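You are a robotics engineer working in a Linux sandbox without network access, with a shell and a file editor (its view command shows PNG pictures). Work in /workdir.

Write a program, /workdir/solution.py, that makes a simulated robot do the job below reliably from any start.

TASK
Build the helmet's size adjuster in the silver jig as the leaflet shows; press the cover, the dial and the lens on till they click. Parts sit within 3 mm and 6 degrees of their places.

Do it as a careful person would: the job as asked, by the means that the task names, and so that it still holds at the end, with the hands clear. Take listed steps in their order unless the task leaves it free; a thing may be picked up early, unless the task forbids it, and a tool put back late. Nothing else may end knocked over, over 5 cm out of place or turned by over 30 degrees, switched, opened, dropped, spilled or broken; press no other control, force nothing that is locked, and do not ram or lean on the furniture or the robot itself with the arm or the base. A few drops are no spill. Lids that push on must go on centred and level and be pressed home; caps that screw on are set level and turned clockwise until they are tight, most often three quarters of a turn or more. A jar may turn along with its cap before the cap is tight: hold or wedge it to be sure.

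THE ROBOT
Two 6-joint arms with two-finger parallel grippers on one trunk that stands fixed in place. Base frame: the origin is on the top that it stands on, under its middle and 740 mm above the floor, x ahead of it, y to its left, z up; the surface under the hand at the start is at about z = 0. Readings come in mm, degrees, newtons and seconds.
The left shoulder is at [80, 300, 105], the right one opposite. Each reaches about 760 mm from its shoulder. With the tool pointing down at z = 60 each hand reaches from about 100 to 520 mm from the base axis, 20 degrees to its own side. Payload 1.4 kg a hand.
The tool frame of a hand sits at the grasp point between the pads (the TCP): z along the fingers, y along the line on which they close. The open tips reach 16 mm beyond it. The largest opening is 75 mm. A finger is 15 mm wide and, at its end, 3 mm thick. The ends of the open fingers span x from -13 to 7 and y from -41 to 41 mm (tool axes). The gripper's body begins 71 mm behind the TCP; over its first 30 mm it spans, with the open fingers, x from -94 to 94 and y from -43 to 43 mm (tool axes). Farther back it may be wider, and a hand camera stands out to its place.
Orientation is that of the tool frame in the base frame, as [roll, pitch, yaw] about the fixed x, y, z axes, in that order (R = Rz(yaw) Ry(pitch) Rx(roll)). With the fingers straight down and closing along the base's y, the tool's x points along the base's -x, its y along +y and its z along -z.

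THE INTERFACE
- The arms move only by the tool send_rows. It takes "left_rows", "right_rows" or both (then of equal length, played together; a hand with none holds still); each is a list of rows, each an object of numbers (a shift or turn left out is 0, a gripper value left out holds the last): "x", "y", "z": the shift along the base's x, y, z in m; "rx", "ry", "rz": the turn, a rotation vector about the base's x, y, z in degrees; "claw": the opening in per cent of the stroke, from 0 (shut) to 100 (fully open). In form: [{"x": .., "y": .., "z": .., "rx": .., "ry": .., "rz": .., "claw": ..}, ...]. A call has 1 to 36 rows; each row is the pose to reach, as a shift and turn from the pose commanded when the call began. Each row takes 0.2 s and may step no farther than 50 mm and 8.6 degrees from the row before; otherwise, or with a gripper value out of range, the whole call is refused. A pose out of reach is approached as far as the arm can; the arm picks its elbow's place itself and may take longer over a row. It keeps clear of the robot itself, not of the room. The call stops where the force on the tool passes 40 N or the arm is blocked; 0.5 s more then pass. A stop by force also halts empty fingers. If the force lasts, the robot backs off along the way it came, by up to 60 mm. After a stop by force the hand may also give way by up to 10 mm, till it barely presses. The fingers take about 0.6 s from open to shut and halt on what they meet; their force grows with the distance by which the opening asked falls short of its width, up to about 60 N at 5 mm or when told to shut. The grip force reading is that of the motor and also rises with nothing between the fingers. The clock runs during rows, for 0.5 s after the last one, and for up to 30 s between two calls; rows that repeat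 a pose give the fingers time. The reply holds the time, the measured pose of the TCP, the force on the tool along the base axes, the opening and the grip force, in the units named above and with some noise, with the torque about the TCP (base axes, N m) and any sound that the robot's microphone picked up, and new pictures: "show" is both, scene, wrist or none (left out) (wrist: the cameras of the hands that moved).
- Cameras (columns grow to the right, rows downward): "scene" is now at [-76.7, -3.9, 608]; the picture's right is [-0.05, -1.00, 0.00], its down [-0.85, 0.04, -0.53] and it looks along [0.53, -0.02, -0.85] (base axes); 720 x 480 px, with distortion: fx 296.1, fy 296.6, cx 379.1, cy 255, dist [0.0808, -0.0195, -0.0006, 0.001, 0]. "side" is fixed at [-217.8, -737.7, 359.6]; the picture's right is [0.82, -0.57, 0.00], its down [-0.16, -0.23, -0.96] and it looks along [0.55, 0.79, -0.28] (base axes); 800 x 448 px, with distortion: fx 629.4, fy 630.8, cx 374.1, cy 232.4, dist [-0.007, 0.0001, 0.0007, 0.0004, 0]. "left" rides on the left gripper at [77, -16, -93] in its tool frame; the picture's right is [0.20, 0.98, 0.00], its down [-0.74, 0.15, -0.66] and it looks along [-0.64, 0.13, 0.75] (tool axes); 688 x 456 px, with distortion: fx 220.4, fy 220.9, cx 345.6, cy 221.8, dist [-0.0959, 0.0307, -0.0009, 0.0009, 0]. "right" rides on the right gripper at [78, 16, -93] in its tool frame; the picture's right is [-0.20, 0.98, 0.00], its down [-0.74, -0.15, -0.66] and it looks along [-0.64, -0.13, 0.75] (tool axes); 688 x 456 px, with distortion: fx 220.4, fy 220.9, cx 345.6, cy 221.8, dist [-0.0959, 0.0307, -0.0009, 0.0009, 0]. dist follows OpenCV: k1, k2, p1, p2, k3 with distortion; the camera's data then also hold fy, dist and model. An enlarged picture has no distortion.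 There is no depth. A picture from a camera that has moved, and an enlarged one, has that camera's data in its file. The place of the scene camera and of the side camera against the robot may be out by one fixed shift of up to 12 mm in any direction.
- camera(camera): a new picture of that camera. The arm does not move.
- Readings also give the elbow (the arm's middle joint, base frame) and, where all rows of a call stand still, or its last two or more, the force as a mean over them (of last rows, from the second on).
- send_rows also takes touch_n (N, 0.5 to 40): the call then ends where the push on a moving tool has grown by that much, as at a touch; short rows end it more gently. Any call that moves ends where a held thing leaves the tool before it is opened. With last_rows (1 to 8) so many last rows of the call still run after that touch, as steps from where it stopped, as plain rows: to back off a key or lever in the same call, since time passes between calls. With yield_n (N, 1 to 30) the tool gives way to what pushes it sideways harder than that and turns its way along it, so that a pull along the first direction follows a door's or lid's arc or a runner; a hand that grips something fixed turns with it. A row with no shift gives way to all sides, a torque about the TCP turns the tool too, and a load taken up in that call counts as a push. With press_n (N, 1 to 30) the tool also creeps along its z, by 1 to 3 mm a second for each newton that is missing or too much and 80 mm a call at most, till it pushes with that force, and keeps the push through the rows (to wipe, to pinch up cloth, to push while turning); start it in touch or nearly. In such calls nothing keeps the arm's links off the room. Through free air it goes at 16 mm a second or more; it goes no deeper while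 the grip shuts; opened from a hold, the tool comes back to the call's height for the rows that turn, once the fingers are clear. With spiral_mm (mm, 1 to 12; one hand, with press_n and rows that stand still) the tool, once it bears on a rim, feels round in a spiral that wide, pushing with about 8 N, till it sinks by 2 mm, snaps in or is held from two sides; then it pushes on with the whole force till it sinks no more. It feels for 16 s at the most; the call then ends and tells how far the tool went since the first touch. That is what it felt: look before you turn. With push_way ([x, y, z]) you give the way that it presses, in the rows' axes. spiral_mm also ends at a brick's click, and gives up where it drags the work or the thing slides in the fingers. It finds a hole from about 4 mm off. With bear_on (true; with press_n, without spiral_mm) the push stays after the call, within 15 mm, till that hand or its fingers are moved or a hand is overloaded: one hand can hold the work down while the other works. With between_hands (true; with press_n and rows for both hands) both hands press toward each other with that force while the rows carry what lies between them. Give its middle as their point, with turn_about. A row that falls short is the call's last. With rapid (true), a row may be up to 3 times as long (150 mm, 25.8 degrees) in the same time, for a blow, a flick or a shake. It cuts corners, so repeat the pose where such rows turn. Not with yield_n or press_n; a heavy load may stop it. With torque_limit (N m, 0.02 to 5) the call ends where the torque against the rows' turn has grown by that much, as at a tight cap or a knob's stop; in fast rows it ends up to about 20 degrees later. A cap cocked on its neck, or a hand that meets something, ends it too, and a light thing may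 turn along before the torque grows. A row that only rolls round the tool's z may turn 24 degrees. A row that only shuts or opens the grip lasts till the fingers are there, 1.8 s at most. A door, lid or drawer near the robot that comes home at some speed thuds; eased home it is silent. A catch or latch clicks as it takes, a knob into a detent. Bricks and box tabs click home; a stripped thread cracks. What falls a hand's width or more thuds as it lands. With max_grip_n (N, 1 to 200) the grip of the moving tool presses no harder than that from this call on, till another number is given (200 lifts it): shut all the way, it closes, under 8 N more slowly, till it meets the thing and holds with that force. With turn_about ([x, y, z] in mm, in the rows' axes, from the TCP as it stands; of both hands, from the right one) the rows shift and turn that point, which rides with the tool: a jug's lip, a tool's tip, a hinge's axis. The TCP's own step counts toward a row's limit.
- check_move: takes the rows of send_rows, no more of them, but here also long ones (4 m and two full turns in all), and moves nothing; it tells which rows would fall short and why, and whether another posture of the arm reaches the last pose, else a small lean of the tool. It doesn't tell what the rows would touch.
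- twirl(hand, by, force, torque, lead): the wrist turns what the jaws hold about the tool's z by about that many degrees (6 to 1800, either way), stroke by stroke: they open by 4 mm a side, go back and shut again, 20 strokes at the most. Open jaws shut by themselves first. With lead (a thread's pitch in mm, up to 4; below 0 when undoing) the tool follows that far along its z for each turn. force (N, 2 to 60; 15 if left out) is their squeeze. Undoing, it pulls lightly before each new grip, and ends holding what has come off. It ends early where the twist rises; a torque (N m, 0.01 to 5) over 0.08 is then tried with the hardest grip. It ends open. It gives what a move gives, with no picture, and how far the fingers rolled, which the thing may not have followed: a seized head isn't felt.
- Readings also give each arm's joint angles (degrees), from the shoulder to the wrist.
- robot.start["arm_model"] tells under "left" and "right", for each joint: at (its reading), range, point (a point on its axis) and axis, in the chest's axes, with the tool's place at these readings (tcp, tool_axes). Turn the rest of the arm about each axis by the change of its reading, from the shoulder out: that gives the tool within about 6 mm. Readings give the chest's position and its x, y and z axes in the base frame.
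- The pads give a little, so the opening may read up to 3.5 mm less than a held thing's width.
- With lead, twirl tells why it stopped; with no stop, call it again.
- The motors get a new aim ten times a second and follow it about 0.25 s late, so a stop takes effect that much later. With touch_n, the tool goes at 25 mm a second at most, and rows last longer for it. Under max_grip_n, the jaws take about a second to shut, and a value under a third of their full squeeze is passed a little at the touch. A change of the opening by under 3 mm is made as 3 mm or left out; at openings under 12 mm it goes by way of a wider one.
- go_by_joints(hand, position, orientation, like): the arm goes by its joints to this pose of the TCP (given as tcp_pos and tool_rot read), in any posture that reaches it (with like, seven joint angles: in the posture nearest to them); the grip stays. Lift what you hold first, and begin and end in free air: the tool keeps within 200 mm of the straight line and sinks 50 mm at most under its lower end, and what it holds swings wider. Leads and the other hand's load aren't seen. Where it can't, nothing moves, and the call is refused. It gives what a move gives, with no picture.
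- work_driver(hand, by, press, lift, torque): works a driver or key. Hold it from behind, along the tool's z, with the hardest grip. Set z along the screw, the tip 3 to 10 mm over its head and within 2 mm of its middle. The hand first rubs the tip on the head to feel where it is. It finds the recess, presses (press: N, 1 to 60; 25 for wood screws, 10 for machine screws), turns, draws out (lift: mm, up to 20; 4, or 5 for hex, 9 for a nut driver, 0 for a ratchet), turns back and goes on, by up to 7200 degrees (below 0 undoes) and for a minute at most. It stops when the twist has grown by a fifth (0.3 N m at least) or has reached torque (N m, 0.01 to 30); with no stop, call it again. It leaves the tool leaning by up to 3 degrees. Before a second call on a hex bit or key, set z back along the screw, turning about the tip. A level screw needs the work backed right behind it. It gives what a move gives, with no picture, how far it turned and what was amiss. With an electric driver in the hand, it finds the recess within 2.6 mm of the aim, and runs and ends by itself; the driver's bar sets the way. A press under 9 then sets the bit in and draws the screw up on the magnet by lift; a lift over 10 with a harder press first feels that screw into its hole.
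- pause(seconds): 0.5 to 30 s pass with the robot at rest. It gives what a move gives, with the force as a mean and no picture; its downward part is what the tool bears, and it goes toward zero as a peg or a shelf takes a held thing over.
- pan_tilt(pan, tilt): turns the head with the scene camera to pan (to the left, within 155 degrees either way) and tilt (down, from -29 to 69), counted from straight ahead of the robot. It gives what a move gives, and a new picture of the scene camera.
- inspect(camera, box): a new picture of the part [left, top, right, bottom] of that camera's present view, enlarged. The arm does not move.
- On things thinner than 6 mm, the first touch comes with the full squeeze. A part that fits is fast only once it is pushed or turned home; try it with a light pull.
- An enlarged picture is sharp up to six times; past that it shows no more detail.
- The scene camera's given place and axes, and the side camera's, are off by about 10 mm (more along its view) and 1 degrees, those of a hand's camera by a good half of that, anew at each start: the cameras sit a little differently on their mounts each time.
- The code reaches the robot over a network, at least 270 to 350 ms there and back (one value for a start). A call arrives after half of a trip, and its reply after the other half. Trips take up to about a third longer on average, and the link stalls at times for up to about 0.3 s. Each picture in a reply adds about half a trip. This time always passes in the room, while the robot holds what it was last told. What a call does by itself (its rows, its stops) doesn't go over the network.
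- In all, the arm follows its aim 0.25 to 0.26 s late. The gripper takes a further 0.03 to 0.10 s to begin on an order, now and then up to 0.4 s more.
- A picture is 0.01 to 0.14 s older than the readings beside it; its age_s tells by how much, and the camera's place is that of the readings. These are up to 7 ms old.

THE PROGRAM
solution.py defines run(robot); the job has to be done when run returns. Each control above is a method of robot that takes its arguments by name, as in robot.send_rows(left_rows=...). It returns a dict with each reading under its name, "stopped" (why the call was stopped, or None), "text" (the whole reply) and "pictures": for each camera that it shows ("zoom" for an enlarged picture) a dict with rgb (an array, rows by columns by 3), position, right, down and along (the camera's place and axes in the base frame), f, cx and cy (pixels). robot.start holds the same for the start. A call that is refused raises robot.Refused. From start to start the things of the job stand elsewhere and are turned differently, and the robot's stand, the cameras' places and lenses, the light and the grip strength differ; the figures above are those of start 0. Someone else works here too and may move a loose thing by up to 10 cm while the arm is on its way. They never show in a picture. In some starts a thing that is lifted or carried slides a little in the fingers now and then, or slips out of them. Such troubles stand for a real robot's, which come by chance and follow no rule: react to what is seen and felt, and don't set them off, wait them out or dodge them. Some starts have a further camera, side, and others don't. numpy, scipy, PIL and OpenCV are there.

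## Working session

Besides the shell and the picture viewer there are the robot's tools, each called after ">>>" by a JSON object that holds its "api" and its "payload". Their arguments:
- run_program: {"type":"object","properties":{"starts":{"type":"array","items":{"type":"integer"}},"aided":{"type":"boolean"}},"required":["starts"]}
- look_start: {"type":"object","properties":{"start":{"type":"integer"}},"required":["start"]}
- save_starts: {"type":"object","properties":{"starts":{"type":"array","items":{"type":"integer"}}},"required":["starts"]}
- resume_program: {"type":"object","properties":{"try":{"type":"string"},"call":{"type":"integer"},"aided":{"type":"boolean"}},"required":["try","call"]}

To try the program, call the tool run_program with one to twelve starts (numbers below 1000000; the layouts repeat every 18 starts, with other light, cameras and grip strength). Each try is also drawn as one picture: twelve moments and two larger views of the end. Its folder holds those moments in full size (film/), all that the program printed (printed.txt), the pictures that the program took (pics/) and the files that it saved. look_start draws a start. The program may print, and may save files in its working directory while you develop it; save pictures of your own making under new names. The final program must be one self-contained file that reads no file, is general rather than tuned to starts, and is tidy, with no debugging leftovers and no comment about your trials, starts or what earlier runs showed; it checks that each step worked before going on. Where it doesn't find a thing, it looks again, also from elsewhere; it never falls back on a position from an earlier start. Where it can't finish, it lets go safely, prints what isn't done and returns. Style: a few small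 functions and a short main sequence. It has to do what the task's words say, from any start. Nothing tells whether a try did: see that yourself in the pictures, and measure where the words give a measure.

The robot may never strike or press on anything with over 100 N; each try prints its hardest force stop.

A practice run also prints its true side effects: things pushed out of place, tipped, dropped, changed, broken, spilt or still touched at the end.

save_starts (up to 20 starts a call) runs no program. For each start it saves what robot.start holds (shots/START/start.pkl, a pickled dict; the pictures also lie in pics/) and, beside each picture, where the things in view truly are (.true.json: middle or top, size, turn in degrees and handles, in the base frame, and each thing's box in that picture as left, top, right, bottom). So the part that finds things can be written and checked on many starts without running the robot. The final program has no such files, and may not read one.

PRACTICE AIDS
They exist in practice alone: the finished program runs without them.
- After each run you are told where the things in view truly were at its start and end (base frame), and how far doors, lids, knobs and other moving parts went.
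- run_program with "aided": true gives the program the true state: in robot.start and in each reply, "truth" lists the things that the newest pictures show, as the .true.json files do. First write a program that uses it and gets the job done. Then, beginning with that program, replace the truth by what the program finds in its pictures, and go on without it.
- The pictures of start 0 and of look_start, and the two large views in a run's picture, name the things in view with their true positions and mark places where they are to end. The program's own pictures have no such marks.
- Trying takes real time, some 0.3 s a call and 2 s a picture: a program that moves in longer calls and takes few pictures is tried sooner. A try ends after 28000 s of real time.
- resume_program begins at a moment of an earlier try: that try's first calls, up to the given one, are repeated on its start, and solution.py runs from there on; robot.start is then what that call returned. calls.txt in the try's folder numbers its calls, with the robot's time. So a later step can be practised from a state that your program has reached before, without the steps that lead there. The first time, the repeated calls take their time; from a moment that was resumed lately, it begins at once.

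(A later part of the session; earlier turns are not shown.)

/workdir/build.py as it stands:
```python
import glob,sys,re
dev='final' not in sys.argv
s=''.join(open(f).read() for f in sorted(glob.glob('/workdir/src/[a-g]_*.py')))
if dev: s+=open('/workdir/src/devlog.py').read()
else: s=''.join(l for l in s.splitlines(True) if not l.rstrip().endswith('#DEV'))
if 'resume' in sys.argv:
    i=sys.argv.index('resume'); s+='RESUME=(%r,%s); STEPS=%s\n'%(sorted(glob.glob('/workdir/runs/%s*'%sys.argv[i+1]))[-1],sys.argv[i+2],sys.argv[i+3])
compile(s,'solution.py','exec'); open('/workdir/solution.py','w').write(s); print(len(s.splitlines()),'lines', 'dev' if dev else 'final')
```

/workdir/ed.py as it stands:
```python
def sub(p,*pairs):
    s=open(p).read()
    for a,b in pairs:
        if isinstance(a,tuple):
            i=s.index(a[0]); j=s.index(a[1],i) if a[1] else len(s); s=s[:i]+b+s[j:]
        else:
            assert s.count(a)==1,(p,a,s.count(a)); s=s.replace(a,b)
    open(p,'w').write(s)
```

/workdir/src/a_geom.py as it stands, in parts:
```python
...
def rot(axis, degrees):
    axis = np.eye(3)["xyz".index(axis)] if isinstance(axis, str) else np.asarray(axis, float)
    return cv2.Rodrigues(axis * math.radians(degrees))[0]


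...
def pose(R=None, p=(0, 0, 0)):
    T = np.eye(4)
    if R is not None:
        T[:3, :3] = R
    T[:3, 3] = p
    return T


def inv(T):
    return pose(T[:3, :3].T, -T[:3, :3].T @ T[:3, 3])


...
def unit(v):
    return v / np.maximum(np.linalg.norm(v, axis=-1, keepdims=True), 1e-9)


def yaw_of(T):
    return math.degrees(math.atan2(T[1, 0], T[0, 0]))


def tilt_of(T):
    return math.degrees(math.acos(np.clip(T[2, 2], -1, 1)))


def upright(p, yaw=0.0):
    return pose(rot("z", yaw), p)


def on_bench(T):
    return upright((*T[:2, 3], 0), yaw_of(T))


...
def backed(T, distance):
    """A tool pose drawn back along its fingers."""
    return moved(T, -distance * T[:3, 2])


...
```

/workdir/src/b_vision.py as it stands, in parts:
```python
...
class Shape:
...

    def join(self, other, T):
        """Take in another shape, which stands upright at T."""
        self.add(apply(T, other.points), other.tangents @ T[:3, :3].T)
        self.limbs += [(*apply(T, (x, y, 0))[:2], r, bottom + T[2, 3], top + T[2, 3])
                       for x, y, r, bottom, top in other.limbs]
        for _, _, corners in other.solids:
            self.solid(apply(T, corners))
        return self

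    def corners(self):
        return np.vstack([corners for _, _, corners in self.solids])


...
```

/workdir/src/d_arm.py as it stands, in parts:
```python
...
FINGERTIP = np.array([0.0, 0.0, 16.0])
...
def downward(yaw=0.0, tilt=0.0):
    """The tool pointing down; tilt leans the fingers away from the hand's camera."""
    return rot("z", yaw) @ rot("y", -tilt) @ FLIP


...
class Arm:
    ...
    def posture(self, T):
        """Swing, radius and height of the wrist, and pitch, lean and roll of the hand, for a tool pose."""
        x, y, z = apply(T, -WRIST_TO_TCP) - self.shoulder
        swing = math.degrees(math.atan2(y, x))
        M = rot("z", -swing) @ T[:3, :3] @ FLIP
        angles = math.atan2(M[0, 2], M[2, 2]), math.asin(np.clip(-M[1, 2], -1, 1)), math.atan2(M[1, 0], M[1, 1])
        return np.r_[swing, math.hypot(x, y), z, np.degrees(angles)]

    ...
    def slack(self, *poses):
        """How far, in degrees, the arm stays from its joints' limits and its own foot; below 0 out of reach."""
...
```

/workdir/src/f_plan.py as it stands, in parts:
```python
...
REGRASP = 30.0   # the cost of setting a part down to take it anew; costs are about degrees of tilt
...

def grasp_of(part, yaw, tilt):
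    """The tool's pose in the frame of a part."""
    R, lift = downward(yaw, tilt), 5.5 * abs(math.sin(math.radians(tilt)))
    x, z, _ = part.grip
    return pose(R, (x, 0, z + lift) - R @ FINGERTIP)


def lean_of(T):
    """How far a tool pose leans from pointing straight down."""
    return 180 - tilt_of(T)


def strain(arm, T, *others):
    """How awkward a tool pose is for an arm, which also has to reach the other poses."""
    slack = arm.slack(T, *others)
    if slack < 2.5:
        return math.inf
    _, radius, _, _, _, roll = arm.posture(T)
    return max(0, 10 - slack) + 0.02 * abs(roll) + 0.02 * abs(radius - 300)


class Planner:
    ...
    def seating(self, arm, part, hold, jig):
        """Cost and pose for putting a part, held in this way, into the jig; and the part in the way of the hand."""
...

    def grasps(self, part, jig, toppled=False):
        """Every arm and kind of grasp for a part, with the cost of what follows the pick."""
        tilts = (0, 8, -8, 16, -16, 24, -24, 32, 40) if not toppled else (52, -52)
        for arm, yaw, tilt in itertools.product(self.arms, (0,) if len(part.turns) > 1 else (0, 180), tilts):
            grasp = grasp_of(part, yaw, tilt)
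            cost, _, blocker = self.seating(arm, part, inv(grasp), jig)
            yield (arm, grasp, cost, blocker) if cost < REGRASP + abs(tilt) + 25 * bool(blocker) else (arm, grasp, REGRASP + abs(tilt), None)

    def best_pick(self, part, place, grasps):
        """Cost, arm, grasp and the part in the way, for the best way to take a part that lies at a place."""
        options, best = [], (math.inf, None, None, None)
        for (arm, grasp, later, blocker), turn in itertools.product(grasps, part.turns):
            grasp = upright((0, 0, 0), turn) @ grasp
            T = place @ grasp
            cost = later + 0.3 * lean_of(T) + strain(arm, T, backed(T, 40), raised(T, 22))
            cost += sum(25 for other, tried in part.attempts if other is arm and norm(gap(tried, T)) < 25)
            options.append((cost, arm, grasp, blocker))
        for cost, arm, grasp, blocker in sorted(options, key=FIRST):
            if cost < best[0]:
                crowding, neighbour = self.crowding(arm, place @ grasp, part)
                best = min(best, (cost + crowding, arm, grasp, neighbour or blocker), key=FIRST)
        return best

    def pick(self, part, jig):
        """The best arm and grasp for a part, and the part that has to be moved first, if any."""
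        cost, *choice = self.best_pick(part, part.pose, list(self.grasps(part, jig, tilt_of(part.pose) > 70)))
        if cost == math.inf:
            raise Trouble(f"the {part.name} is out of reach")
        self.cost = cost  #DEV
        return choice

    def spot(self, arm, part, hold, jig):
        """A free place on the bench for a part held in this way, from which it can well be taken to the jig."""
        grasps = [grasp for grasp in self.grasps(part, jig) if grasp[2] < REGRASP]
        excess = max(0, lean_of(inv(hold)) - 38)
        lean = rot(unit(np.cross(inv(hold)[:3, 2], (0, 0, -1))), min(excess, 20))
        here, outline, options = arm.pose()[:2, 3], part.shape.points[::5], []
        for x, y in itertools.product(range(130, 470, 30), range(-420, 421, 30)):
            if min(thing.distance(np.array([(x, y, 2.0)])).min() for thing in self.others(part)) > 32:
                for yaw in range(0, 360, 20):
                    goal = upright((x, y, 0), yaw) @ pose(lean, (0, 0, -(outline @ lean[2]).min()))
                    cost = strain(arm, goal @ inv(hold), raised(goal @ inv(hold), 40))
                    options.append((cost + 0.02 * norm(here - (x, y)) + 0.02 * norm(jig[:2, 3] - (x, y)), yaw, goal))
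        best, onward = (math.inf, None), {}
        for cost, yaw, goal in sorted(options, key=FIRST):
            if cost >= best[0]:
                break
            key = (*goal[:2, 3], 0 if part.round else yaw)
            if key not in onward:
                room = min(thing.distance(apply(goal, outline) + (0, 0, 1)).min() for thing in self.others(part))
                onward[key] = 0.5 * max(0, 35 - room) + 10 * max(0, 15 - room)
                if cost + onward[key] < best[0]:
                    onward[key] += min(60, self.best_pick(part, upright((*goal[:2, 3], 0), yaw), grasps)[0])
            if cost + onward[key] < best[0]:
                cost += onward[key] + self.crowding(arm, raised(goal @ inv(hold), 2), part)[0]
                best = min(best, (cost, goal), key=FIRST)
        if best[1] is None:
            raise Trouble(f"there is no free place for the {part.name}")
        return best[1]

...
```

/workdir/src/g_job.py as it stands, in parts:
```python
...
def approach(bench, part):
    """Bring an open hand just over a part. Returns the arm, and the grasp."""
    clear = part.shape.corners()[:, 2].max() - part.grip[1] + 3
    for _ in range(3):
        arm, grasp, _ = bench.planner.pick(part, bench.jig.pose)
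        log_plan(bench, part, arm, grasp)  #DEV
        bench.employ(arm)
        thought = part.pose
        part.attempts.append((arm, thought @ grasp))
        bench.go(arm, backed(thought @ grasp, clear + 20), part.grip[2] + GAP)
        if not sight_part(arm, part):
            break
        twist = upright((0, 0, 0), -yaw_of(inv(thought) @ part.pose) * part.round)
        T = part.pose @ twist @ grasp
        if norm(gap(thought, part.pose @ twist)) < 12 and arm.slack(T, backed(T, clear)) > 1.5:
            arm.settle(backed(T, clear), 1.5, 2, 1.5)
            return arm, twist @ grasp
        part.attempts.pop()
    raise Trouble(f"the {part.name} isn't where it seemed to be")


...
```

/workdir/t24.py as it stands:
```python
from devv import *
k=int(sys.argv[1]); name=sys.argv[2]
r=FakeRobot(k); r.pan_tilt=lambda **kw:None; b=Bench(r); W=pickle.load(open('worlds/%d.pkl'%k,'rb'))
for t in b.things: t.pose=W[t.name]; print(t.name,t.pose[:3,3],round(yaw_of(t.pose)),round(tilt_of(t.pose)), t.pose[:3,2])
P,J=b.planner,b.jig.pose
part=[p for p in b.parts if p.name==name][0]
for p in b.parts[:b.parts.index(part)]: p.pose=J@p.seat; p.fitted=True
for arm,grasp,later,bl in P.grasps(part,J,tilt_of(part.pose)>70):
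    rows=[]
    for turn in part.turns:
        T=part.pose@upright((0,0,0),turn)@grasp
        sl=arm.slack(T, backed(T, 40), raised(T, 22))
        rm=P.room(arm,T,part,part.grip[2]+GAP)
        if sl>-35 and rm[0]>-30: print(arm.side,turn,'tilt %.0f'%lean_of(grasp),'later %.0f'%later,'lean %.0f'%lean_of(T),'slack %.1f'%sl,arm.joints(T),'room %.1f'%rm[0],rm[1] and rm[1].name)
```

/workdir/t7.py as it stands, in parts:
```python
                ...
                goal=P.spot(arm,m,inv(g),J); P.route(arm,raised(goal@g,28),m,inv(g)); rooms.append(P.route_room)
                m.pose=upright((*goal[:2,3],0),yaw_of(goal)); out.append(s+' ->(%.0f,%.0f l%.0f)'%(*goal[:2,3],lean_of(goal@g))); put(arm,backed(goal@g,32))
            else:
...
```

```bash
cd /workdir && python - <<'E'
from ed import sub
sub('src/a_geom.py',
("""def on_bench(T):
    return upright((*T[:2, 3], 0), yaw_of(T))
""",'''def toppled(T):
    return tilt_of(T) > 70


def at_rest(T):
    """How a part comes to lie on the bench that is let go at T."""
    return T if toppled(T) else upright((*T[:2, 3], 0), yaw_of(T))
'''))
sub('src/b_vision.py',(("    def join(self, other, T):","    def corners(self):"),""))
sub('src/f_plan.py',
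(('def grasp_of(','def lean_of('),'''def grasp_of(part, yaw, tilt):
    """The tool's pose in the frame of a part; a hand that takes it from the side reaches past its axis."""
    R, lift = downward(yaw, tilt), 5.5 * abs(math.sin(math.radians(tilt)))
    x, z, _ = part.grip
    return backed(pose(R, (x, 0, z + lift) - R @ FINGERTIP), -3.5 * (abs(tilt) > 70))


'''),
("""    if slack < 2.5:
        return math.inf
    _, radius, _, _, _, roll = arm.posture(T)
    return max(0, 10 - slack) + 0.02 * abs(roll) + 0.02 * abs(radius - 300)
""","""    if slack < 1.5:
        return math.inf
    _, radius, _, _, _, roll = arm.posture(T)
    return max(0, 10 - slack) + 12 * max(0, 3.5 - slack) + 0.02 * abs(roll) + 0.02 * abs(radius - 300)
"""),
(('    def grasps(self','    def best_pick('),'''    def grasps(self, part, place, jig):
        """Every arm and kind of grasp for a part that lies at a place, with the cost of what follows the pick."""
        tilts = (52, -52, 96, -96) if toppled(place) else (0, 8, -8, 16, -16, 20, -20, 24, -24, 28, 32, 40)
        for arm, yaw, tilt in itertools.product(self.arms, (0,) if len(part.turns) > 1 else (0, 180), tilts):
            grasp, regrasp = grasp_of(part, yaw, tilt), REGRASP + abs(tilt)
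            cost, _, blocker = self.seating(arm, part, inv(grasp), jig)
            yield (arm, grasp, cost, blocker) if cost < regrasp + 25 * bool(blocker) else (arm, grasp, regrasp, None)

'''),
("list(self.grasps(part, jig, tilt_of(part.pose) > 70))","list(self.grasps(part, part.pose, jig))"),
(('    def spot(self','        here, outline'),'''    def spot(self, arm, part, hold, jig):
        """A free place on the bench for a part held in this way, from which it can well be taken further.
        A part that is held aslant is put down leaning, one that is held from the side is put down lying."""
        slant = lean_of(inv(hold))
        lean = rot(unit(np.cross(inv(hold)[:3, 2], (0, 0, -1))), slant if slant > 70 else np.clip(slant - 38, 0, 20))
        grasps = list(self.grasps(part, pose(lean), jig))
        least = min(later for _, _, later, _ in grasps)
        grasps = [(other, grasp, later - least, None) for other, grasp, later, _ in grasps if later < least + 25]
'''),
("0 if part.round else yaw)","0 if part.round and not toppled(goal) else yaw)"),
("self.best_pick(part, upright((*goal[:2, 3], 0), yaw), grasps)[0]","self.best_pick(part, at_rest(goal), grasps)[0]"),
)
s=open('src/g_job.py').read()
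s=s.replace("on_bench(","at_rest(").replace("tilt_of(part.pose) > 70","toppled(part.pose)").replace("arm.slack(T, backed(T, clear)) > 1.5","arm.slack(T, backed(T, clear)) > 1")
open('src/g_job.py','w').write(s)
s=open('t7.py').read().replace("m.pose=upright((*goal[:2,3],0),yaw_of(goal))","m.pose=at_rest(goal)")
open('t7.py','w').write(s)
s=open('t24.py').read().replace("P.grasps(part,J,tilt_of(part.pose)>70)","P.grasps(part,part.pose,J)")
open('t24.py','w').write(s)
E
grep -n "on_bench\|> 70" src/[a-g]*.py; (python t7.py 11 17 4 0 1 2 3 5 6 > /tmp/a.txt &  python t7.py 7 8 9 10 12 13 14 15 16 > /tmp/b.txt; wait; cat /tmp/a.txt /tmp/b.txt)
```

```text
src/a_geom.py:75:    return tilt_of(T) > 70
src/f_plan.py:24:    return backed(pose(R, (x, 0, z + lift) - R @ FINGERTIP), -3.5 * (abs(tilt) > 70))
src/f_plan.py:117:        lean = rot(unit(np.cross(inv(hold)[:3, 2], (0, 0, -1))), slant if slant > 70 else np.clip(slant - 38, 0, 20))
11 hou:l c87 l24 r5 ->(130,0 l24) | hou:r c3 l0 r6 | ban:l c23 l5 r4 | ban:r c16 l8 r9>l8 | pin:r c126 l1 r5 ->(280,-300 l0) | boa:r c2 l0 r8 ->(280,-420 l0) | pin:r c129 l0 r6 ->(250,-270 l0) | boa:r c1 l0 r8 ->(280,-420 l0) | FAILED | cov:l c55 l16 r6 ->(160,90 l16) | cov:r c5 l0 r6 | rin:r c10 l24 r6 | spa:r c11 l0 r3 | dia:r c2 l0 r10 | boa:r c1 l0 r8 | len:r c4 l0 r5 minroom 22 59s
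17 hou:r c6 l0 r7 | pin:r c8 l0 r7 ->(250,-120 l0) | ban:l c7 l2 r11 | ban:l c62 l22 r9 ->(190,60 l16) | ban:r c5 l0 r9 | pin:r c3 l0 r14 | cov:l c18 l8 r6>l8 | rin:r c12 l23 r5 | spa:r c13 l0 r3 | dia:l c9 l0 r10 | boa:r c4 l0 r8 | len:r c6 l0 r5 minroom 22 7s
4 hou:l c5 l0 r6 | ban:l c5 l6 r7 | ban:l c7 l4 r11 | pin:l c3 l1 r5 | cov:l c147 l24 r-8 ->(340,120 l24) | cov:l c4 l0 r6 | rin:r c3 l4 r5 | spa:r c13 l2 r3 | dia:l c2 l0 r11 | boa:r c3 l0 r8 | len:r c3 l0 r4 minroom 18 6s
0 hou:l c24 l0 r2 | ban:l c5 l1 r10 | ban:r c39 l53 r6>l16 | pin:l c14 l0 r13 | cov:l c67 l24 r4 ->(220,0 l24) | cov:r c5 l0 r6 | rin:r c6 l2 r5 | spa:r c18 l3 r2 | dia:r c5 l0 r7 | boa:r c7 l0 r8 | len:r c16 l8 r5>l8 minroom 22 8s
1 hou:l c18 l8 r6>l8 | ban:l c33 l1 r7 ->(190,30 l0) | ban:l c4 l0 r9 | ban:l c16 l7 r10>l8 | pin:r c6 l0 r10 | cov:l c35 l20 r6>l20 | rin:r c8 l3 r5 | spa:r c13 l3 r3 | dia:r c8 l0 r10 | boa:r c7 l0 r8 | len:r c8 l0 r4 minroom 24 6s
2 hou:l c7 l0 r6 | ban:l c33 l0 r8 | ban:l c39 l17 r6 ->(190,30 l0) | ban:r c7 l0 r9 | pin:r c13 l0 r13 | cov:l c4 l0 r6 | rin:r c12 l4 r4 | spa:r c18 l2 r3 | dia:l c3 l0 r11 | boa:l c6 l0 r8 | len:l c10 l0 r5 minroom 23 6s
3 pin:l c5 l0 r11 ->(250,120 l0) | hou:l c17 l8 r6>l8 | ban:l c6 l1 r10 | ban:l c6 l1 r10 | pin:l c2 l0 r14 | cov:l c6 l1 r6 | rin:r c14 l5 r4 | spa:r c18 l0 r3 | dia:r c9 l0 r10 | boa:l c6 l0 r7 | len:r c15 l0 r5 minroom 24 4s
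5 hou:l c11 l0 r7 | ban:l c19 l9 r13>l8 | ban:l c10 l1 r11 | pin:l c7 l0 r13 | cov:l c3 l1 r7 | rin:r c24 l7 r7>l16 | spa:r c13 l3 r4 | dia:r c9 l0 r10 | boa:r c13 l0 r8 | len:r c12 l0 r4 minroom 23 4s
6 hou:l c15 l8 r4>l8 | ban:l c12 l15 r10 | ban:l c9 l12 r8 | pin:l c4 l0 r13 | cov:l c22 l8 r5>l8 | rin:r c15 l4 r4 | spa:r c22 l0 r3 | dia:l c6 l0 r9 | boa:l c2 l0 r8 | len:l c4 l0 r5 minroom 22 4s
7 pin:l c4 l0 r8 ->(250,120 l0) | hou:l c4 l0 r6 | ban:l c5 l3 r12 | ban:l c25 l5 r13 | pin:l c2 l0 r14 | cov:l c6 l0 r5 | rin:r c14 l4 r4 | spa:r c19 l4 r3 | dia:l c33 l20 r5>l20 | boa:r c15 l0 r8 | len:l c7 l0 r4 minroom 23 5s
8 hou:r c5 l0 r6 | ban:l c16 l4 r14>l8 | ban:l c28 l19 r15>l16 | pin:r c5 l0 r13 | cov:r c9 l0 r6 | rin:r c6 l3 r5 | spa:r c8 l1 r4 | dia:r c3 l0 r10 | boa:r c7 l0 r8 | len:r c4 l0 r4 minroom 22 3s
9 hou:l c18 l0 r6 | ban:r c31 l9 r10>l20 | ban:l c45 l5 r14 ->(190,90 l8) | ban:r c6 l0 r9 | pin:r c4 l0 r13 | cov:r c5 l0 r6 | rin:r c5 l2 r4 | spa:r c13 l0 r3 | dia:r c4 l0 r10 | boa:r c5 l0 r7 | len:r c4 l0 r4 minroom 22 6s
10 hou:l c5 l0 r6 | ban:l c35 l14 r5 ->(340,60 l0) | ban:l c4 l0 r9 | ban:l c6 l1 r9 | pin:r c4 l1 r13 | cov:r c31 l20 r6>l20 | rin:r c3 l2 r5 | spa:r c12 l2 r3 | dia:r c4 l0 r10 | boa:r c5 l0 r8 | len:r c4 l0 r4 minroom 24 6s
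12 hou:l c15 l0 r3 | ban:r c19 l6 r14>l8 | ban:l c16 l7 r12>l8 | pin:r c6 l0 r14 | cov:l c62 l15 r5 ->(280,210 l16) | cov:l c4 l0 r6 | rin:r c6 l0 r4 | spa:r c16 l0 r3 | dia:r c5 l0 r10 | boa:r c5 l0 r8 | len:r c8 l0 r4 minroom 22 5s
13 hou:l c8 l0 r6 | ban:l c63 l24 r7 ->(160,120 l24) | ban:r c6 l0 r9 | ban:l c32 l3 r5 ->(160,120 l0) | ban:r c6 l0 r9 | pin:r c1 l0 r13 | cov:r c4 l0 r6 | rin:r c1 l2 r4 | spa:r c8 l2 r3 | dia:r c1 l0 r9 | boa:r c3 l0 r8 | len:r c2 l0 r4 minroom 22 8s
14 hou:r c5 l0 r6 | ban:r c8 l6 r14 | ban:l c33 l5 r10 ->(250,60 l0) | ban:r c5 l0 r9 | pin:r c6 l0 r13 | cov:r c27 l16 r5>l16 | rin:r c4 l3 r4 | spa:r c9 l2 r3 | dia:r c2 l0 r10 | boa:r c3 l0 r8 | len:r c5 l0 r4 minroom 23 6s
15 hou:l c7 l0 r6 | ban:r c66 l27 r10 ->(130,-90 l24) | ban:l c6 l0 r9 | ban:r c6 l4 r15 | pin:r c7 l0 r14 | cov:l c5 l0 r6 | rin:r c7 l3 r4 | spa:r c12 l2 r3 | dia:r c5 l0 r10 | boa:r c8 l0 r8 | len:l c12 l0 r5 minroom 23 6s
16 hou:r c86 l40 r6 ->(190,60 l38) | hou:l c4 l0 r6 | ban:l c8 l8 r17 | ban:l c9 l2 r10 | pin:r c23 l8 r9>l8 | cov:l c4 l1 r5 | rin:r c14 l0 r3 | spa:r c8 l2 r4 | dia:r c5 l0 r10 | boa:r c5 l0 r7 | len:r c6 l0 r4 minroom 22 4s
```

```bash
cd /workdir && python - <<'E'
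from ed import sub
sub('src/f_plan.py',
("""        tilts = (52, -52, 96, -96) if toppled(place) else (0, 8, -8, 16, -16, 20, -20, 24, -24, 28, 32, 40)
""","""        tilts = (55, 96, -96) if toppled(place) else (0, 8, -8, 16, -16, 24, -24, 28, -28, 32, -32, 40)
"""),
("REGRASP + abs(tilt)\n","REGRASP + abs(tilt) + 60 * (abs(tilt) > 70)\n"))
E
(python t7.py 11 > /tmp/a.txt &  python t7.py 4 16 0 17 > /tmp/b.txt; wait; cat /tmp/a.txt /tmp/b.txt)
```

```text
11 hou:l c87 l24 r5 ->(130,0 l24) | hou:r c3 l0 r6 | ban:l c23 l5 r4 | ban:r c16 l8 r9>l8 | pin:r c186 l1 r5 ->(280,-330 l0) | pin:r c99 l41 r5 ->(280,-360 l38) | pin:r c2 l0 r14 | cov:l c55 l16 r6 ->(160,90 l16) | cov:r c5 l0 r6 | rin:r c10 l24 r6 | spa:r c11 l0 r3 | dia:r c2 l0 r10 | boa:r c2 l0 r8 | len:r c4 l0 r5 minroom 10 22s
4 hou:l c5 l0 r6 | ban:l c5 l6 r7 | ban:l c7 l4 r11 | pin:l c3 l1 r5 | cov:l c74 l32 r5 ->(340,120 l32) | cov:l c4 l0 r6 | rin:r c3 l4 r5 | spa:r c13 l2 r3 | dia:l c2 l0 r11 | boa:r c3 l0 r8 | len:r c3 l0 r4 minroom 18 5s
16 hou:r c86 l40 r6 ->(190,60 l38) | hou:l c4 l0 r6 | ban:l c8 l8 r17 | ban:l c9 l2 r10 | pin:r c23 l8 r9>l8 | cov:l c4 l1 r5 | rin:r c14 l0 r3 | spa:r c8 l2 r4 | dia:r c5 l0 r10 | boa:r c5 l0 r7 | len:r c6 l0 r4 minroom 22 4s
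0 hou:l c24 l0 r2 | ban:l c5 l1 r10 | ban:r c39 l53 r6>l16 | pin:l c14 l0 r13 | cov:l c67 l24 r4 ->(220,0 l24) | cov:r c5 l0 r6 | rin:r c6 l2 r5 | spa:r c18 l3 r2 | dia:r c5 l0 r7 | boa:r c7 l0 r8 | len:r c16 l8 r5>l8 minroom 22 7s
17 hou:r c6 l0 r7 | pin:r c8 l0 r7 ->(250,-120 l0) | ban:l c7 l2 r11 | ban:l c62 l22 r9 ->(190,60 l16) | ban:r c5 l0 r9 | pin:r c3 l0 r14 | cov:l c18 l8 r6>l8 | rin:r c12 l23 r5 | spa:r c13 l0 r3 | dia:l c9 l0 r10 | boa:r c4 l0 r8 | len:r c6 l0 r5 minroom 22 7s
```

```bash
cd /workdir && python build.py && python -c "import ast;ast.parse(open('solution.py').read())"; rm -rf src_017; cp -r src src_017; cat src/devlog.py
```

```text
1671 lines dev


# ==== DEV
import pickle, time, json, os
np.set_printoptions(precision=1, suppress=True, linewidth=200, floatmode='fixed')
COUNT = [0]
def log(*a):
    with open('log.txt', 'a') as f: print(*a, file=f)
def keep(view, tag, items, **kw):
    COUNT[0] += 1; n = COUNT[0]; os.makedirs('ov', exist_ok=True)
    rgb = np.clip(view.rgb, 0, 255).astype(np.uint8)
    flat = lambda s: s.__dict__
    pickle.dump(dict(png=cv2.imencode('.png', rgb)[1], f=view.f, cx=view.centre[0], cy=view.centre[1], T=view.T, tag=tag,
                     screens=[(flat(s), T, g) for s, T, g in view.screens], **kw), open('ov/%03d.pkl' % n, 'wb'))
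    im = rgb[:, :, ::-1].copy()
    for shape, T in items:
        p, t = view.visible(shape, T)
        if len(p) == 0: continue
        best = view.match(apply(T, p), t @ T[:3, :3].T, 1.0)[3]
        for u, b in zip(view.project(apply(T, p))[0], best):
            cv2.circle(im, tuple(int(round(x)) for x in u), 1, (0, 255, 0) if b > .4 else (0, 0, 255), -1)
    cv2.putText(im, '%d %s' % (n, tag), (5, 20), 0, .6, (0, 255, 255), 2)
    cv2.imwrite('ov/%03d.jpg' % n, im)
    return n
def log_fit(tag, view, shape, expected, seen, share):
    n = keep(view, '%s %.2f' % (tag, share), [(shape, seen)], expected=expected, seen=seen, shape=shape.__dict__)
    log('  #%d %s %.2f' % (n, tag, share), gap(expected, seen), 'at', seen[:3, 3], 'tilt %.0f' % tilt_of(seen))
def log_search(bench, view):
    n = keep(view, 'search', [(t.shape, t.pose) for t in bench.things if t.clarity > 0])
    log('  #%d search' % n, '; '.join('%s %.1f' % (t.name, t.clarity) + (' (%.0f,%.0f,%.0f t%.0f)' % (*t.pose[:3, 3], tilt_of(t.pose)) if t.clarity else '') for t in bench.things if t.clarity < 99))
def log_scout(view, part, known, clarity, T):
    n = keep(view, 'scout %s %.1f' % (part.name, clarity), [(t.shape, t.pose) for t in known] + ([] if T is None else [(part.shape, T)]))
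    log('  #%d scout' % n, part.name, '%.1f' % clarity, None if T is None else (T[:3, 3], round(tilt_of(T))))
def log_plan(bench, part, arm, grasp):
    T = part.pose @ grasp
    log('  plan', part.name, arm.side, 'cost %.0f tilt %.0f lean %.0f' % (bench.planner.cost, lean_of(grasp), lean_of(T)), 'room %.1f' % bench.planner.room(arm, T, part, part.grip[2] + GAP)[0], arm.posture(T))
def log_arm(arm, tag, off=None):
    r = arm.reply
    log('    ', tag, '' if off is None else off, 'F', r[arm.side + '_ft_force'], 'open', arm.opening(), *[l[:200] for l in r['text'].split('\n') if not l.startswith(('left', 'right', 'chest', 'head', 'clock', 'stops so'))])

RESUME = None
class Counted:
    """counts calls"""
    def __init__(s, r): s.r, s.n, s.start, s.Refused, s.last = r, 0, r.start, r.Refused, {}
    def __getattr__(s, k):
        f = getattr(s.r, k)
        def g(*a, **kw):
            out = f(*a, **kw); s.n += 1
            if k == 'send_rows':
                side = 'left' if 'left_rows' in kw else 'right'; rows = kw[side + '_rows']; r = rows[-1]
                step = np.array([1000 * r['x'], 1000 * r['y'], 1000 * r['z'], r['rx'], r['ry'], r['rz']])
                now = pose(Rotation.from_euler('xyz', out[side + '_tool_rot'], degrees=True).as_matrix(), out[side + '_tcp_pos'])
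                went = gap(s.last[side], now) if side in s.last else step * 0
                s.last[side] = now
                with open('trace.txt', 'a') as t: print(s.n, side[0], len(rows), 'ask', step, 'went', went, 'at', now[:3, 3], 'F', out[side + '_ft_force'], 'M', out[side + '_wrist_torque'], 'J', out[side + '_joint angles'], 'op', out[side + '_opening'], {a: b for a, b in kw.items() if 'rows' not in a} or '', file=t)
            extra = [l[:160] for l in out.get('text', '').split('\n') if l.startswith('heard') or 'stopped' in l and 'None' not in l]
            if out.get('stopped') or extra: log('      ! call', s.n, k, out.get('stopped'), extra)
            return out
        return g
def snapshot(bench, part):
    robot = bench.arms[0].robot
    strip = lambda r: {k: v for k, v in r.items() if k != 'pictures'}
    st = dict(things={t.name: {k: getattr(t, k) for k in ('pose', 'clarity', 'misses', 'fitted') if hasattr(t, k)} for t in bench.things},
              arms=[dict(reply=strip(a.reply), error=a.error, oriented=a.oriented, mount=a.mount) for a in bench.arms],
              bench={k: getattr(bench, k) for k in ('scene_error',)}, n=robot.n)
    os.makedirs('ov', exist_ok=True)
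    if not os.path.exists('ov/start.pkl'): pickle.dump(bench.start_ if hasattr(bench, 'start_') else dict(robot.start), open('ov/start.pkl', 'wb'))
    pickle.dump(st, open('ov/state%04d.pkl' % robot.n, 'wb')); log('  snapshot call', robot.n)
def resume(robot):
    folder, n = RESUME
    st = pickle.load(open('%s/ov/state%04d.pkl' % (folder, n), 'rb'))
    robot.start = pickle.load(open(folder + '/ov/start.pkl', 'rb')); robot.n = n
    bench = Bench(robot)
    for t in bench.things: t.__dict__.update(st['things'][t.name])
    for a, d in zip(bench.arms, st['arms']): a.__dict__.update(d)
    bench.__dict__.update(st['bench'])
    for part in bench.loose()[:STEPS]:
        log('==', part.name); fit_part(bench, part)
```

>>> {"api": "run_program", "payload": {"starts": [56,65,37,52,53,58,54,57,50,48,83,62]}}

```text
start 56: the program ran to its end; ended at 841 s after 500 calls; force stops 0; side effects: none; picture: runs/017_start56/film.png
truly, at the start (base frame, mm): adjuster housing middle [451.0, 122.0, 13.0], turned 73.0 degrees; toothed band middle [416.0, 341.0, 11.0], turned -164.0 degrees; toothed band middle [162.0, 407.0, 7.0], turned -138.0 degrees; pinion middle [420.0, -70.0, 12.0], turned -129.0 degrees; ratchet ring middle [407.0, -180.0, 10.0], turned -94.0 degrees; brass spacer middle [405.0, -280.0, 17.0], turned -90.0 degrees; lamp board middle [225.0, -91.0, 5.0], turned 4.0 degrees; adjuster cover middle [157.0, 479.0, 5.0], turned -92.0 degrees; ribbed dial middle [212.0, 98.0, 10.0], turned -41.0 degrees; lamp lens middle [272.0, -126.0, 6.0], turned -172.0 degrees; leaflet middle [634.0, 78.0, 133.0], turned -88.0 degrees
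truly, at the end (base frame, mm): adjuster housing middle [340.0, 60.0, 25.0], turned 90.0 degrees; toothed band middle [340.0, 110.0, 22.0], turned -90.0 degrees; toothed band middle [340.0, 10.0, 25.0], turned 91.0 degrees; pinion middle [339.0, 61.0, 27.0], turned 60.0 degrees; ratchet ring middle [340.0, 61.0, 30.0], turned -4.0 degrees; brass spacer middle [340.0, 61.0, 36.0], turned -179.0 degrees; lamp board middle [339.0, 61.0, 47.0], turned 10.0 degrees; adjuster cover middle [340.0, 60.0, 21.0], turned 90.0 degrees; ribbed dial middle [340.0, 60.0, 36.0], turned -17.0 degrees; lamp lens middle [340.0, 60.0, 52.0], turned 109.0 degrees
Trying again, as the right band has turned in the fingers.
The size adjuster is built.

start 65: the program ran to its end; ended at 1535 s after 752 calls; force stops 0; side effects: none; picture: runs/017_start65/film.png
truly, at the start (base frame, mm): adjuster housing middle [519.0, 191.0, 13.0], turned -102.0 degrees; toothed band middle [181.0, -150.0, 14.0], turned 19.0 degrees; toothed band middle [189.0, 159.0, 7.0], turned 101.0 degrees; pinion middle [313.0, -322.0, 7.0], turned -85.0 degrees; ratchet ring middle [352.0, -388.0, 14.0], turned -86.0 degrees; brass spacer middle [355.0, -430.0, 17.0], turned -90.0 degrees; lamp board middle [255.0, -429.0, 5.0], turned 113.0 degrees; adjuster cover middle [195.0, 256.0, 5.0], turned 160.0 degrees; ribbed dial middle [183.0, -43.0, 10.0], turned -114.0 degrees; lamp lens middle [431.0, -391.0, 6.0], turned 166.0 degrees; leaflet middle [559.0, -90.0, 133.0], turned -90.0 degrees
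truly, at the end (base frame, mm): adjuster housing middle [290.0, -90.0, 25.0], turned -90.0 degrees; toothed band middle [290.0, -39.0, 22.0], turned -90.0 degrees; toothed band middle [291.0, -140.0, 25.0], turned 90.0 degrees; pinion middle [291.0, -90.0, 27.0], turned 170.0 degrees; ratchet ring middle [291.0, -90.0, 30.0], turned -162.0 degrees; brass spacer middle [291.0, -90.0, 36.0], turned -70.0 degrees; lamp board middle [291.0, -90.0, 47.0], turned 178.0 degrees; adjuster cover middle [290.0, -90.0, 21.0], turned 90.0 degrees; ribbed dial middle [290.0, -90.0, 36.0], turned -132.0 degrees; lamp lens middle [290.0, -90.0, 52.0], turned -143.0 degrees
Trying again, as the pinion isn't where it seemed to be.
Trying again, as the pinion is out of reach.
Trying again, as the fingers don't get round the pinion.
Trying again, as the fingers don't get round the pinion.
Trying again, as the fingers don't get round the pinion.
The size adjuster is built.

start 37: the program ran to its end; ended at 783 s after 476 calls; force stops 0; side effects: none; picture: runs/017_start37/film.png
truly, at the start (base frame, mm): adjuster housing middle [462.0, 68.0, 13.0], turned -89.0 degrees; toothed band middle [268.0, 406.0, 7.0], turned 136.0 degrees; toothed band middle [215.0, 250.0, 7.0], turned 146.0 degrees; pinion middle [276.0, -56.0, 12.0], turned 160.0 degrees; ratchet ring middle [402.0, -233.0, 10.0], turned -91.0 degrees; brass spacer middle [405.0, -330.0, 17.0], turned -90.0 degrees; lamp board middle [142.0, -152.0, 5.0], turned -148.0 degrees; adjuster cover middle [585.0, 257.0, 5.0], turned 144.0 degrees; ribbed dial middle [460.0, -166.0, 10.0], turned -58.0 degrees; lamp lens middle [475.0, -234.0, 6.0], turned -58.0 degrees; leaflet middle [625.0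, -61.0, 133.0], turned -86.0 degrees
truly, at the end (base frame, mm): adjuster housing middle [340.0, 10.0, 25.0], turned -90.0 degrees; toothed band middle [341.0, -40.0, 25.0], turned 90.0 degrees; toothed band middle [341.0, 61.0, 22.0], turned -90.0 degrees; pinion middle [341.0, 10.0, 27.0], turned 91.0 degrees; ratchet ring middle [341.0, 10.0, 30.0], turned -62.0 degrees; brass spacer middle [341.0, 10.0, 36.0], turned -172.0 degrees; lamp board middle [341.0, 10.0, 47.0], turned 90.0 degrees; adjuster cover middle [340.0, 10.0, 21.0], turned 90.0 degrees; ribbed dial middle [340.0, 10.0, 36.0], turned -85.0 degrees; lamp lens middle [340.0, 10.0, 52.0], turned -109.0 degrees
The size adjuster is built.

start 52: the program ran to its end; ended at 860 s after 547 calls; force stops 0; side effects: none; picture: runs/017_start52/film.png
truly, at the start (base frame, mm): adjuster housing middle [162.0, 229.0, 13.0], turned 102.0 degrees; toothed band middle [226.0, 380.0, 7.0], turned -177.0 degrees; toothed band middle [372.0, 120.0, 14.0], turned 52.0 degrees; pinion middle [178.0, -355.0, 12.0], turned 70.0 degrees; ratchet ring middle [362.0, -230.0, 10.0], turned -104.0 degrees; brass spacer middle [355.0, -330.0, 17.0], turned -90.0 degrees; lamp board middle [152.0, -137.0, 5.0], turned -27.0 degrees; adjuster cover middle [239.0, 452.0, 5.0], turned 82.0 degrees; ribbed dial middle [420.0, -351.0, 10.0], turned -113.0 degrees; lamp lens middle [430.0, -207.0, 6.0], turned 64.0 degrees; leaflet middle [573.0, 69.0, 133.0], turned -82.0 degrees
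truly, at the end (base frame, mm): adjuster housing middle [290.0, 10.0, 25.0], turned 90.0 degrees; toothed band middle [290.0, -40.0, 25.0], turned 90.0 degrees; toothed band middle [291.0, 61.0, 22.0], turned -90.0 degrees; pinion middle [291.0, 10.0, 27.0], turned -46.0 degrees; ratchet ring middle [291.0, 10.0, 30.0], turned -16.0 degrees; brass spacer middle [291.0, 9.0, 36.0], turned 35.0 degrees; lamp board middle [291.0, 10.0, 47.0], turned -66.0 degrees; adjuster cover middle [290.0, 10.0, 21.0], turned -90.0 degrees; ribbed dial middle [290.0, 10.0, 36.0], turned -41.0 degrees; lamp lens middle [290.0, 10.0, 52.0], turned 136.0 degrees
The size adjuster is built.

start 53: the program ran to its end; ended at 970 s after 544 calls; force stops 0; side effects: none; picture: runs/017_start53/film.png
truly, at the start (base frame, mm): adjuster housing middle [166.0, 64.0, 13.0], turned -175.0 degrees; toothed band middle [226.0, -47.0, 7.0], turned -144.0 degrees; toothed band middle [201.0, 325.0, 15.0], turned -64.0 degrees; pinion middle [351.0, 21.0, 24.0], turned -30.0 degrees; ratchet ring middle [408.0, -275.0, 14.0], turned -83.0 degrees; brass spacer middle [405.0, -380.0, 17.0], turned -90.0 degrees; lamp board middle [330.0, -276.0, 5.0], turned 148.0 degrees; adjuster cover middle [219.0, 352.0, 5.0], turned -39.0 degrees; ribbed dial middle [419.0, 92.0, 10.0], turned -37.0 degrees; lamp lens middle [152.0, -153.0, 6.0], turned -154.0 degrees; leaflet middle [590.0, -61.0, 133.0], turned -84.0 degrees
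truly, at the end (base frame, mm): adjuster housing middle [340.0, -40.0, 25.0], turned -90.0 degrees; toothed band middle [340.0, 10.0, 22.0], turned -90.0 degrees; toothed band middle [340.0, -90.0, 25.0], turned 90.0 degrees; pinion middle [341.0, -39.0, 27.0], turned 138.0 degrees; ratchet ring middle [341.0, -39.0, 30.0], turned 1.0 degrees; brass spacer middle [341.0, -39.0, 36.0], turned -19.0 degrees; lamp board middle [341.0, -39.0, 47.0], turned -106.0 degrees; adjuster cover middle [340.0, -40.0, 21.0], turned -90.0 degrees; ribbed dial middle [340.0, -40.0, 36.0], turned -109.0 degrees; lamp lens middle [340.0, -40.0, 52.0], turned -112.0 degrees
Trying again, as the fingers don't get round the cover.
Trying again, as the fingers don't get round the dial.
The size adjuster is built.

start 58: the program ran to its end; ended at 791 s after 468 calls; force stops 0; side effects: none; picture: runs/017_start58/film.png
truly, at the start (base frame, mm): adjuster housing middle [35.0, 147.0, 13.0], turned 32.0 degrees; toothed band middle [231.0, 352.0, 15.0], turned 164.0 degrees; toothed band middle [401.0, 317.0, 10.0], turned 1.0 degrees; pinion middle [190.0, 60.0, 12.0], turned -9.0 degrees; ratchet ring middle [305.0, -270.0, 18.0], turned -90.0 degrees; brass spacer middle [305.0, -330.0, 17.0], turned -90.0 degrees; lamp board middle [237.0, -194.0, 5.0], turned 112.0 degrees; adjuster cover middle [159.0, 224.0, 5.0], turned 172.0 degrees; ribbed dial middle [107.0, 60.0, 10.0], turned 20.0 degrees; lamp lens middle [377.0, -351.0, 6.0], turned 170.0 degrees; leaflet middle [547.0, -65.0, 133.0], turned -95.0 degrees
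truly, at the end (base frame, mm): adjuster housing middle [240.0, 10.0, 25.0], turned 90.0 degrees; toothed band middle [240.0, 61.0, 22.0], turned -90.0 degrees; toothed band middle [240.0, -41.0, 25.0], turned 90.0 degrees; pinion middle [240.0, 9.0, 27.0], turned -51.0 degrees; ratchet ring middle [240.0, 9.0, 30.0], turned -45.0 degrees; brass spacer middle [240.0, 9.0, 36.0], turned -6.0 degrees; lamp board middle [241.0, 10.0, 47.0], turned -166.0 degrees; adjuster cover middle [240.0, 10.0, 21.0], turned -90.0 degrees; ribbed dial middle [240.0, 10.0, 36.0], turned 35.0 degrees; lamp lens middle [240.0, 10.0, 52.0], turned -53.0 degrees
The size adjuster is built.

start 54: the program ran to its end; ended at 750 s after 447 calls; force stops 0; side effects: none; picture: runs/017_start54/film.png
truly, at the start (base frame, mm): adjuster housing middle [345.0, 199.0, 13.0], turned 91.0 degrees; toothed band middle [251.0, 63.0, 7.0], turned -122.0 degrees; toothed band middle [241.0, 295.0, 14.0], turned 41.0 degrees; pinion middle [449.0, 28.0, 12.0], turned -58.0 degrees; ratchet ring middle [396.0, -274.0, 10.0], turned -101.0 degrees; brass spacer middle [405.0, -380.0, 17.0], turned -90.0 degrees; lamp board middle [434.0, -124.0, 5.0], turned 56.0 degrees; adjuster cover middle [184.0, 300.0, 5.0], turned 14.0 degrees; ribbed dial middle [224.0, -299.0, 10.0], turned 139.0 degrees; lamp lens middle [519.0, -299.0, 6.0], turned 172.0 degrees; leaflet middle [640.0, -38.0, 133.0], turned -101.0 degrees
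truly, at the end (base frame, mm): adjuster housing middle [340.0, -40.0, 25.0], turned 90.0 degrees; toothed band middle [340.0, 10.0, 22.0], turned -89.0 degrees; toothed band middle [340.0, -90.0, 25.0], turned 89.0 degrees; pinion middle [340.0, -39.0, 27.0], turned 66.0 degrees; ratchet ring middle [340.0, -39.0, 30.0], turned -46.0 degrees; brass spacer middle [340.0, -39.0, 36.0], turned -15.0 degrees; lamp board middle [340.0, -39.0, 47.0], turned -132.0 degrees; adjuster cover middle [340.0, -40.0, 21.0], turned 90.0 degrees; ribbed dial middle [340.0, -40.0, 36.0], turned 73.0 degrees; lamp lens middle [340.0, -40.0, 52.0], turned -127.0 degrees
The size adjuster is built.

start 57: the program ran to its end; ended at 753 s after 440 calls; force stops 0; side effects: none; picture: runs/017_start57/film.png
truly, at the start (base frame, mm): adjuster housing middle [446.0, 44.0, 13.0], turned 96.0 degrees; toothed band middle [213.0, 195.0, 7.0], turned -128.0 degrees; toothed band middle [328.0, 425.0, 10.0], turned 179.0 degrees; pinion middle [323.0, 54.0, 24.0], turned 148.0 degrees; ratchet ring middle [415.0, -180.0, 10.0], turned -87.0 degrees; brass spacer middle [405.0, -280.0, 17.0], turned -90.0 degrees; lamp board middle [159.0, -110.0, 5.0], turned 172.0 degrees; adjuster cover middle [430.0, 221.0, 5.0], turned 26.0 degrees; ribbed dial middle [307.0, -128.0, 10.0], turned 119.0 degrees; lamp lens middle [454.0, -64.0, 6.0], turned 17.0 degrees; leaflet middle [616.0, 42.0, 133.0], turned -86.0 degrees
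truly, at the end (base frame, mm): adjuster housing middle [340.0, 60.0, 25.0], turned 90.0 degrees; toothed band middle [340.0, 111.0, 22.0], turned -89.0 degrees; toothed band middle [340.0, 10.0, 25.0], turned 89.0 degrees; pinion middle [340.0, 61.0, 27.0], turned 66.0 degrees; ratchet ring middle [340.0, 61.0, 30.0], turned 90.0 degrees; brass spacer middle [340.0, 61.0, 36.0], turned 125.0 degrees; adjuster cover middle [340.0, 60.0, 21.0], turned -90.0 degrees; ribbed dial middle [340.0, 60.0, 36.0], turned -109.0 degrees; lamp lens middle [340.0, 60.0, 52.0], turned 66.0 degrees
The size adjuster is built.

start 50: the program ran to its end; ended at 672 s after 424 calls; force stops 0; side effects: none; picture: runs/017_start50/film.png
truly, at the start (base frame, mm): adjuster housing middle [156.0, 72.0, 13.0], turned -168.0 degrees; toothed band middle [433.0, -182.0, 14.0], turned 136.0 degrees; toothed band middle [383.0, 224.0, 14.0], turned -21.0 degrees; pinion middle [429.0, -87.0, 12.0], turned -123.0 degrees; ratchet ring middle [405.0, -420.0, 18.0], turned -90.0 degrees; brass spacer middle [405.0, -480.0, 17.0], turned -90.0 degrees; lamp board middle [192.0, -423.0, 5.0], turned -18.0 degrees; adjuster cover middle [484.0, -10.0, 5.0], turned -138.0 degrees; ribbed dial middle [235.0, -128.0, 10.0], turned 51.0 degrees; lamp lens middle [467.0, -425.0, 6.0], turned -164.0 degrees; leaflet middle [647.0, -102.0, 133.0], turned -90.0 degrees
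truly, at the end (base frame, mm): adjuster housing middle [340.0, -140.0, 25.0], turned -90.0 degrees; toothed band middle [340.0, -90.0, 22.0], turned -91.0 degrees; toothed band middle [340.0, -190.0, 25.0], turned 90.0 degrees; pinion middle [341.0, -141.0, 27.0], turned -69.0 degrees; ratchet ring middle [340.0, -141.0, 30.0], turned -50.0 degrees; brass spacer middle [341.0, -141.0, 36.0], turned -25.0 degrees; lamp board middle [341.0, -141.0, 47.0], turned 46.0 degrees; adjuster cover middle [340.0, -140.0, 21.0], turned -90.0 degrees; ribbed dial middle [340.0, -140.0, 36.0], turned 27.0 degrees; lamp lens middle [340.0, -141.0, 52.0], turned -136.0 degrees
The size adjuster is built.

start 48: the program ran to its end; ended at 758 s after 439 calls; force stops 0; side effects: none; picture: runs/017_start48/film.png
truly, at the start (base frame, mm): adjuster housing middle [450.0, 62.0, 13.0], turned -133.0 degrees; toothed band middle [286.0, 303.0, 7.0], turned -147.0 degrees; toothed band middle [233.0, -34.0, 7.0], turned 124.0 degrees; pinion middle [231.0, -240.0, 12.0], turned -160.0 degrees; ratchet ring middle [405.0, -270.0, 18.0], turned -94.0 degrees; brass spacer middle [405.0, -330.0, 17.0], turned -90.0 degrees; lamp board middle [356.0, -365.0, 5.0], turned 52.0 degrees; adjuster cover middle [590.0, 258.0, 5.0], turned 55.0 degrees; ribbed dial middle [302.0, -328.0, 10.0], turned 69.0 degrees; lamp lens middle [478.0, -321.0, 6.0], turned -25.0 degrees; leaflet middle [631.0, -107.0, 133.0], turned -85.0 degrees
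truly, at the end (base frame, mm): adjuster housing middle [340.0, 10.0, 25.0], turned -90.0 degrees; toothed band middle [340.0, -40.0, 25.0], turned 90.0 degrees; toothed band middle [341.0, 60.0, 22.0], turned -90.0 degrees; pinion middle [340.0, 11.0, 27.0], turned -62.0 degrees; ratchet ring middle [340.0, 11.0, 30.0], turned 13.0 degrees; brass spacer middle [339.0, 11.0, 36.0], turned -174.0 degrees; lamp board middle [340.0, 11.0, 47.0], turned -162.0 degrees; adjuster cover middle [340.0, 10.0, 21.0], turned 90.0 degrees; ribbed dial middle [340.0, 10.0, 36.0], turned 46.0 degrees; lamp lens middle [340.0, 10.0, 52.0], turned -48.0 degrees
The size adjuster is built.

start 83: the program ran to its end; ended at 860 s after 371 calls; force stops 0; side effects: none; picture: runs/017_start83/film.png
truly, at the start (base frame, mm): adjuster housing middle [519.0, 191.0, 13.0], turned -102.0 degrees; toothed band middle [181.0, -150.0, 14.0], turned 19.0 degrees; toothed band middle [189.0, 159.0, 7.0], turned 101.0 degrees; pinion middle [313.0, -322.0, 7.0], turned -85.0 degrees; ratchet ring middle [352.0, -388.0, 14.0], turned -86.0 degrees; brass spacer middle [355.0, -430.0, 17.0], turned -90.0 degrees; lamp board middle [255.0, -429.0, 5.0], turned 113.0 degrees; adjuster cover middle [195.0, 256.0, 5.0], turned 160.0 degrees; ribbed dial middle [183.0, -43.0, 10.0], turned -114.0 degrees; lamp lens middle [431.0, -391.0, 6.0], turned 166.0 degrees; leaflet middle [559.0, -90.0, 133.0], turned -90.0 degrees
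truly, at the end (base frame, mm): adjuster housing middle [290.0, -90.0, 25.0], turned -90.0 degrees; toothed band middle [290.0, -40.0, 22.0], turned -89.0 degrees; toothed band middle [291.0, -140.0, 25.0], turned 90.0 degrees; pinion middle [292.0, -303.0, 7.0], turned 16.0 degrees; ratchet ring middle [352.0, -388.0, 14.0], turned -86.0 degrees; brass spacer middle [353.0, -424.0, 15.0], turned -118.0 degrees; lamp board middle [255.0, -429.0, 5.0], turned 113.0 degrees; adjuster cover middle [195.0, 256.0, 5.0], turned 160.0 degrees; ribbed dial middle [183.0, -43.0, 10.0], turned -114.0 degrees; lamp lens middle [431.0, -391.0, 6.0], turned 166.0 degrees
Trying again, as the pinion isn't to be seen.
Trying again, as the fingers don't get round the pinion.
Trying again, as the spacer isn't where it seemed to be.
Trying again, as the spacer isn't where it seemed to be.
Trying again, as the spacer isn't where it seemed to be.
Trying again, as the spacer isn't where it seemed to be.
Trying again, as the spacer isn't where it seemed to be.
Trying again, as the spacer isn't where it seemed to be.
Trying again, as the spacer isn't where it seemed to be.
Trying again, as the spacer isn't where it seemed to be.
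Stopped, as the pinion could not be fitted. Not fitted: pinion, cover, ratchet ring, spacer, dial, lamp board, lens

start 62: the program ran to its end; ended at 734 s after 444 calls; force stops 0; side effects: none; picture: runs/017_start62/film.png
truly, at the start (base frame, mm): adjuster housing middle [200.0, -45.0, 13.0], turned 2.0 degrees; toothed band middle [327.0, 342.0, 14.0], turned 137.0 degrees; toothed band middle [499.0, 242.0, 14.0], turned -33.0 degrees; pinion middle [222.0, -211.0, 12.0], turned -67.0 degrees; ratchet ring middle [404.0, -285.0, 10.0], turned -81.0 degrees; brass spacer middle [405.0, -380.0, 17.0], turned -90.0 degrees; lamp board middle [460.0, -188.0, 5.0], turned 105.0 degrees; adjuster cover middle [164.0, 130.0, 5.0], turned 12.0 degrees; ribbed dial middle [286.0, -317.0, 10.0], turned -10.0 degrees; lamp lens middle [296.0, -244.0, 6.0], turned -7.0 degrees; leaflet middle [653.0, -51.0, 133.0], turned -96.0 degrees
truly, at the end (base frame, mm): adjuster housing middle [340.0, -40.0, 25.0], turned 90.0 degrees; toothed band middle [341.0, -91.0, 25.0], turned 90.0 degrees; toothed band middle [340.0, 10.0, 22.0], turned -90.0 degrees; pinion middle [340.0, -41.0, 27.0], turned -52.0 degrees; ratchet ring middle [341.0, -41.0, 30.0], turned -10.0 degrees; brass spacer middle [340.0, -41.0, 36.0], turned -11.0 degrees; lamp board middle [340.0, -41.0, 47.0], turned 138.0 degrees; adjuster cover middle [340.0, -40.0, 21.0], turned 90.0 degrees; ribbed dial middle [340.0, -40.0, 36.0], turned 33.0 degrees; lamp lens middle [340.0, -40.0, 52.0], turned 19.0 degrees
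Trying again, as the right band has turned in the fingers.
The size adjuster is built.
```

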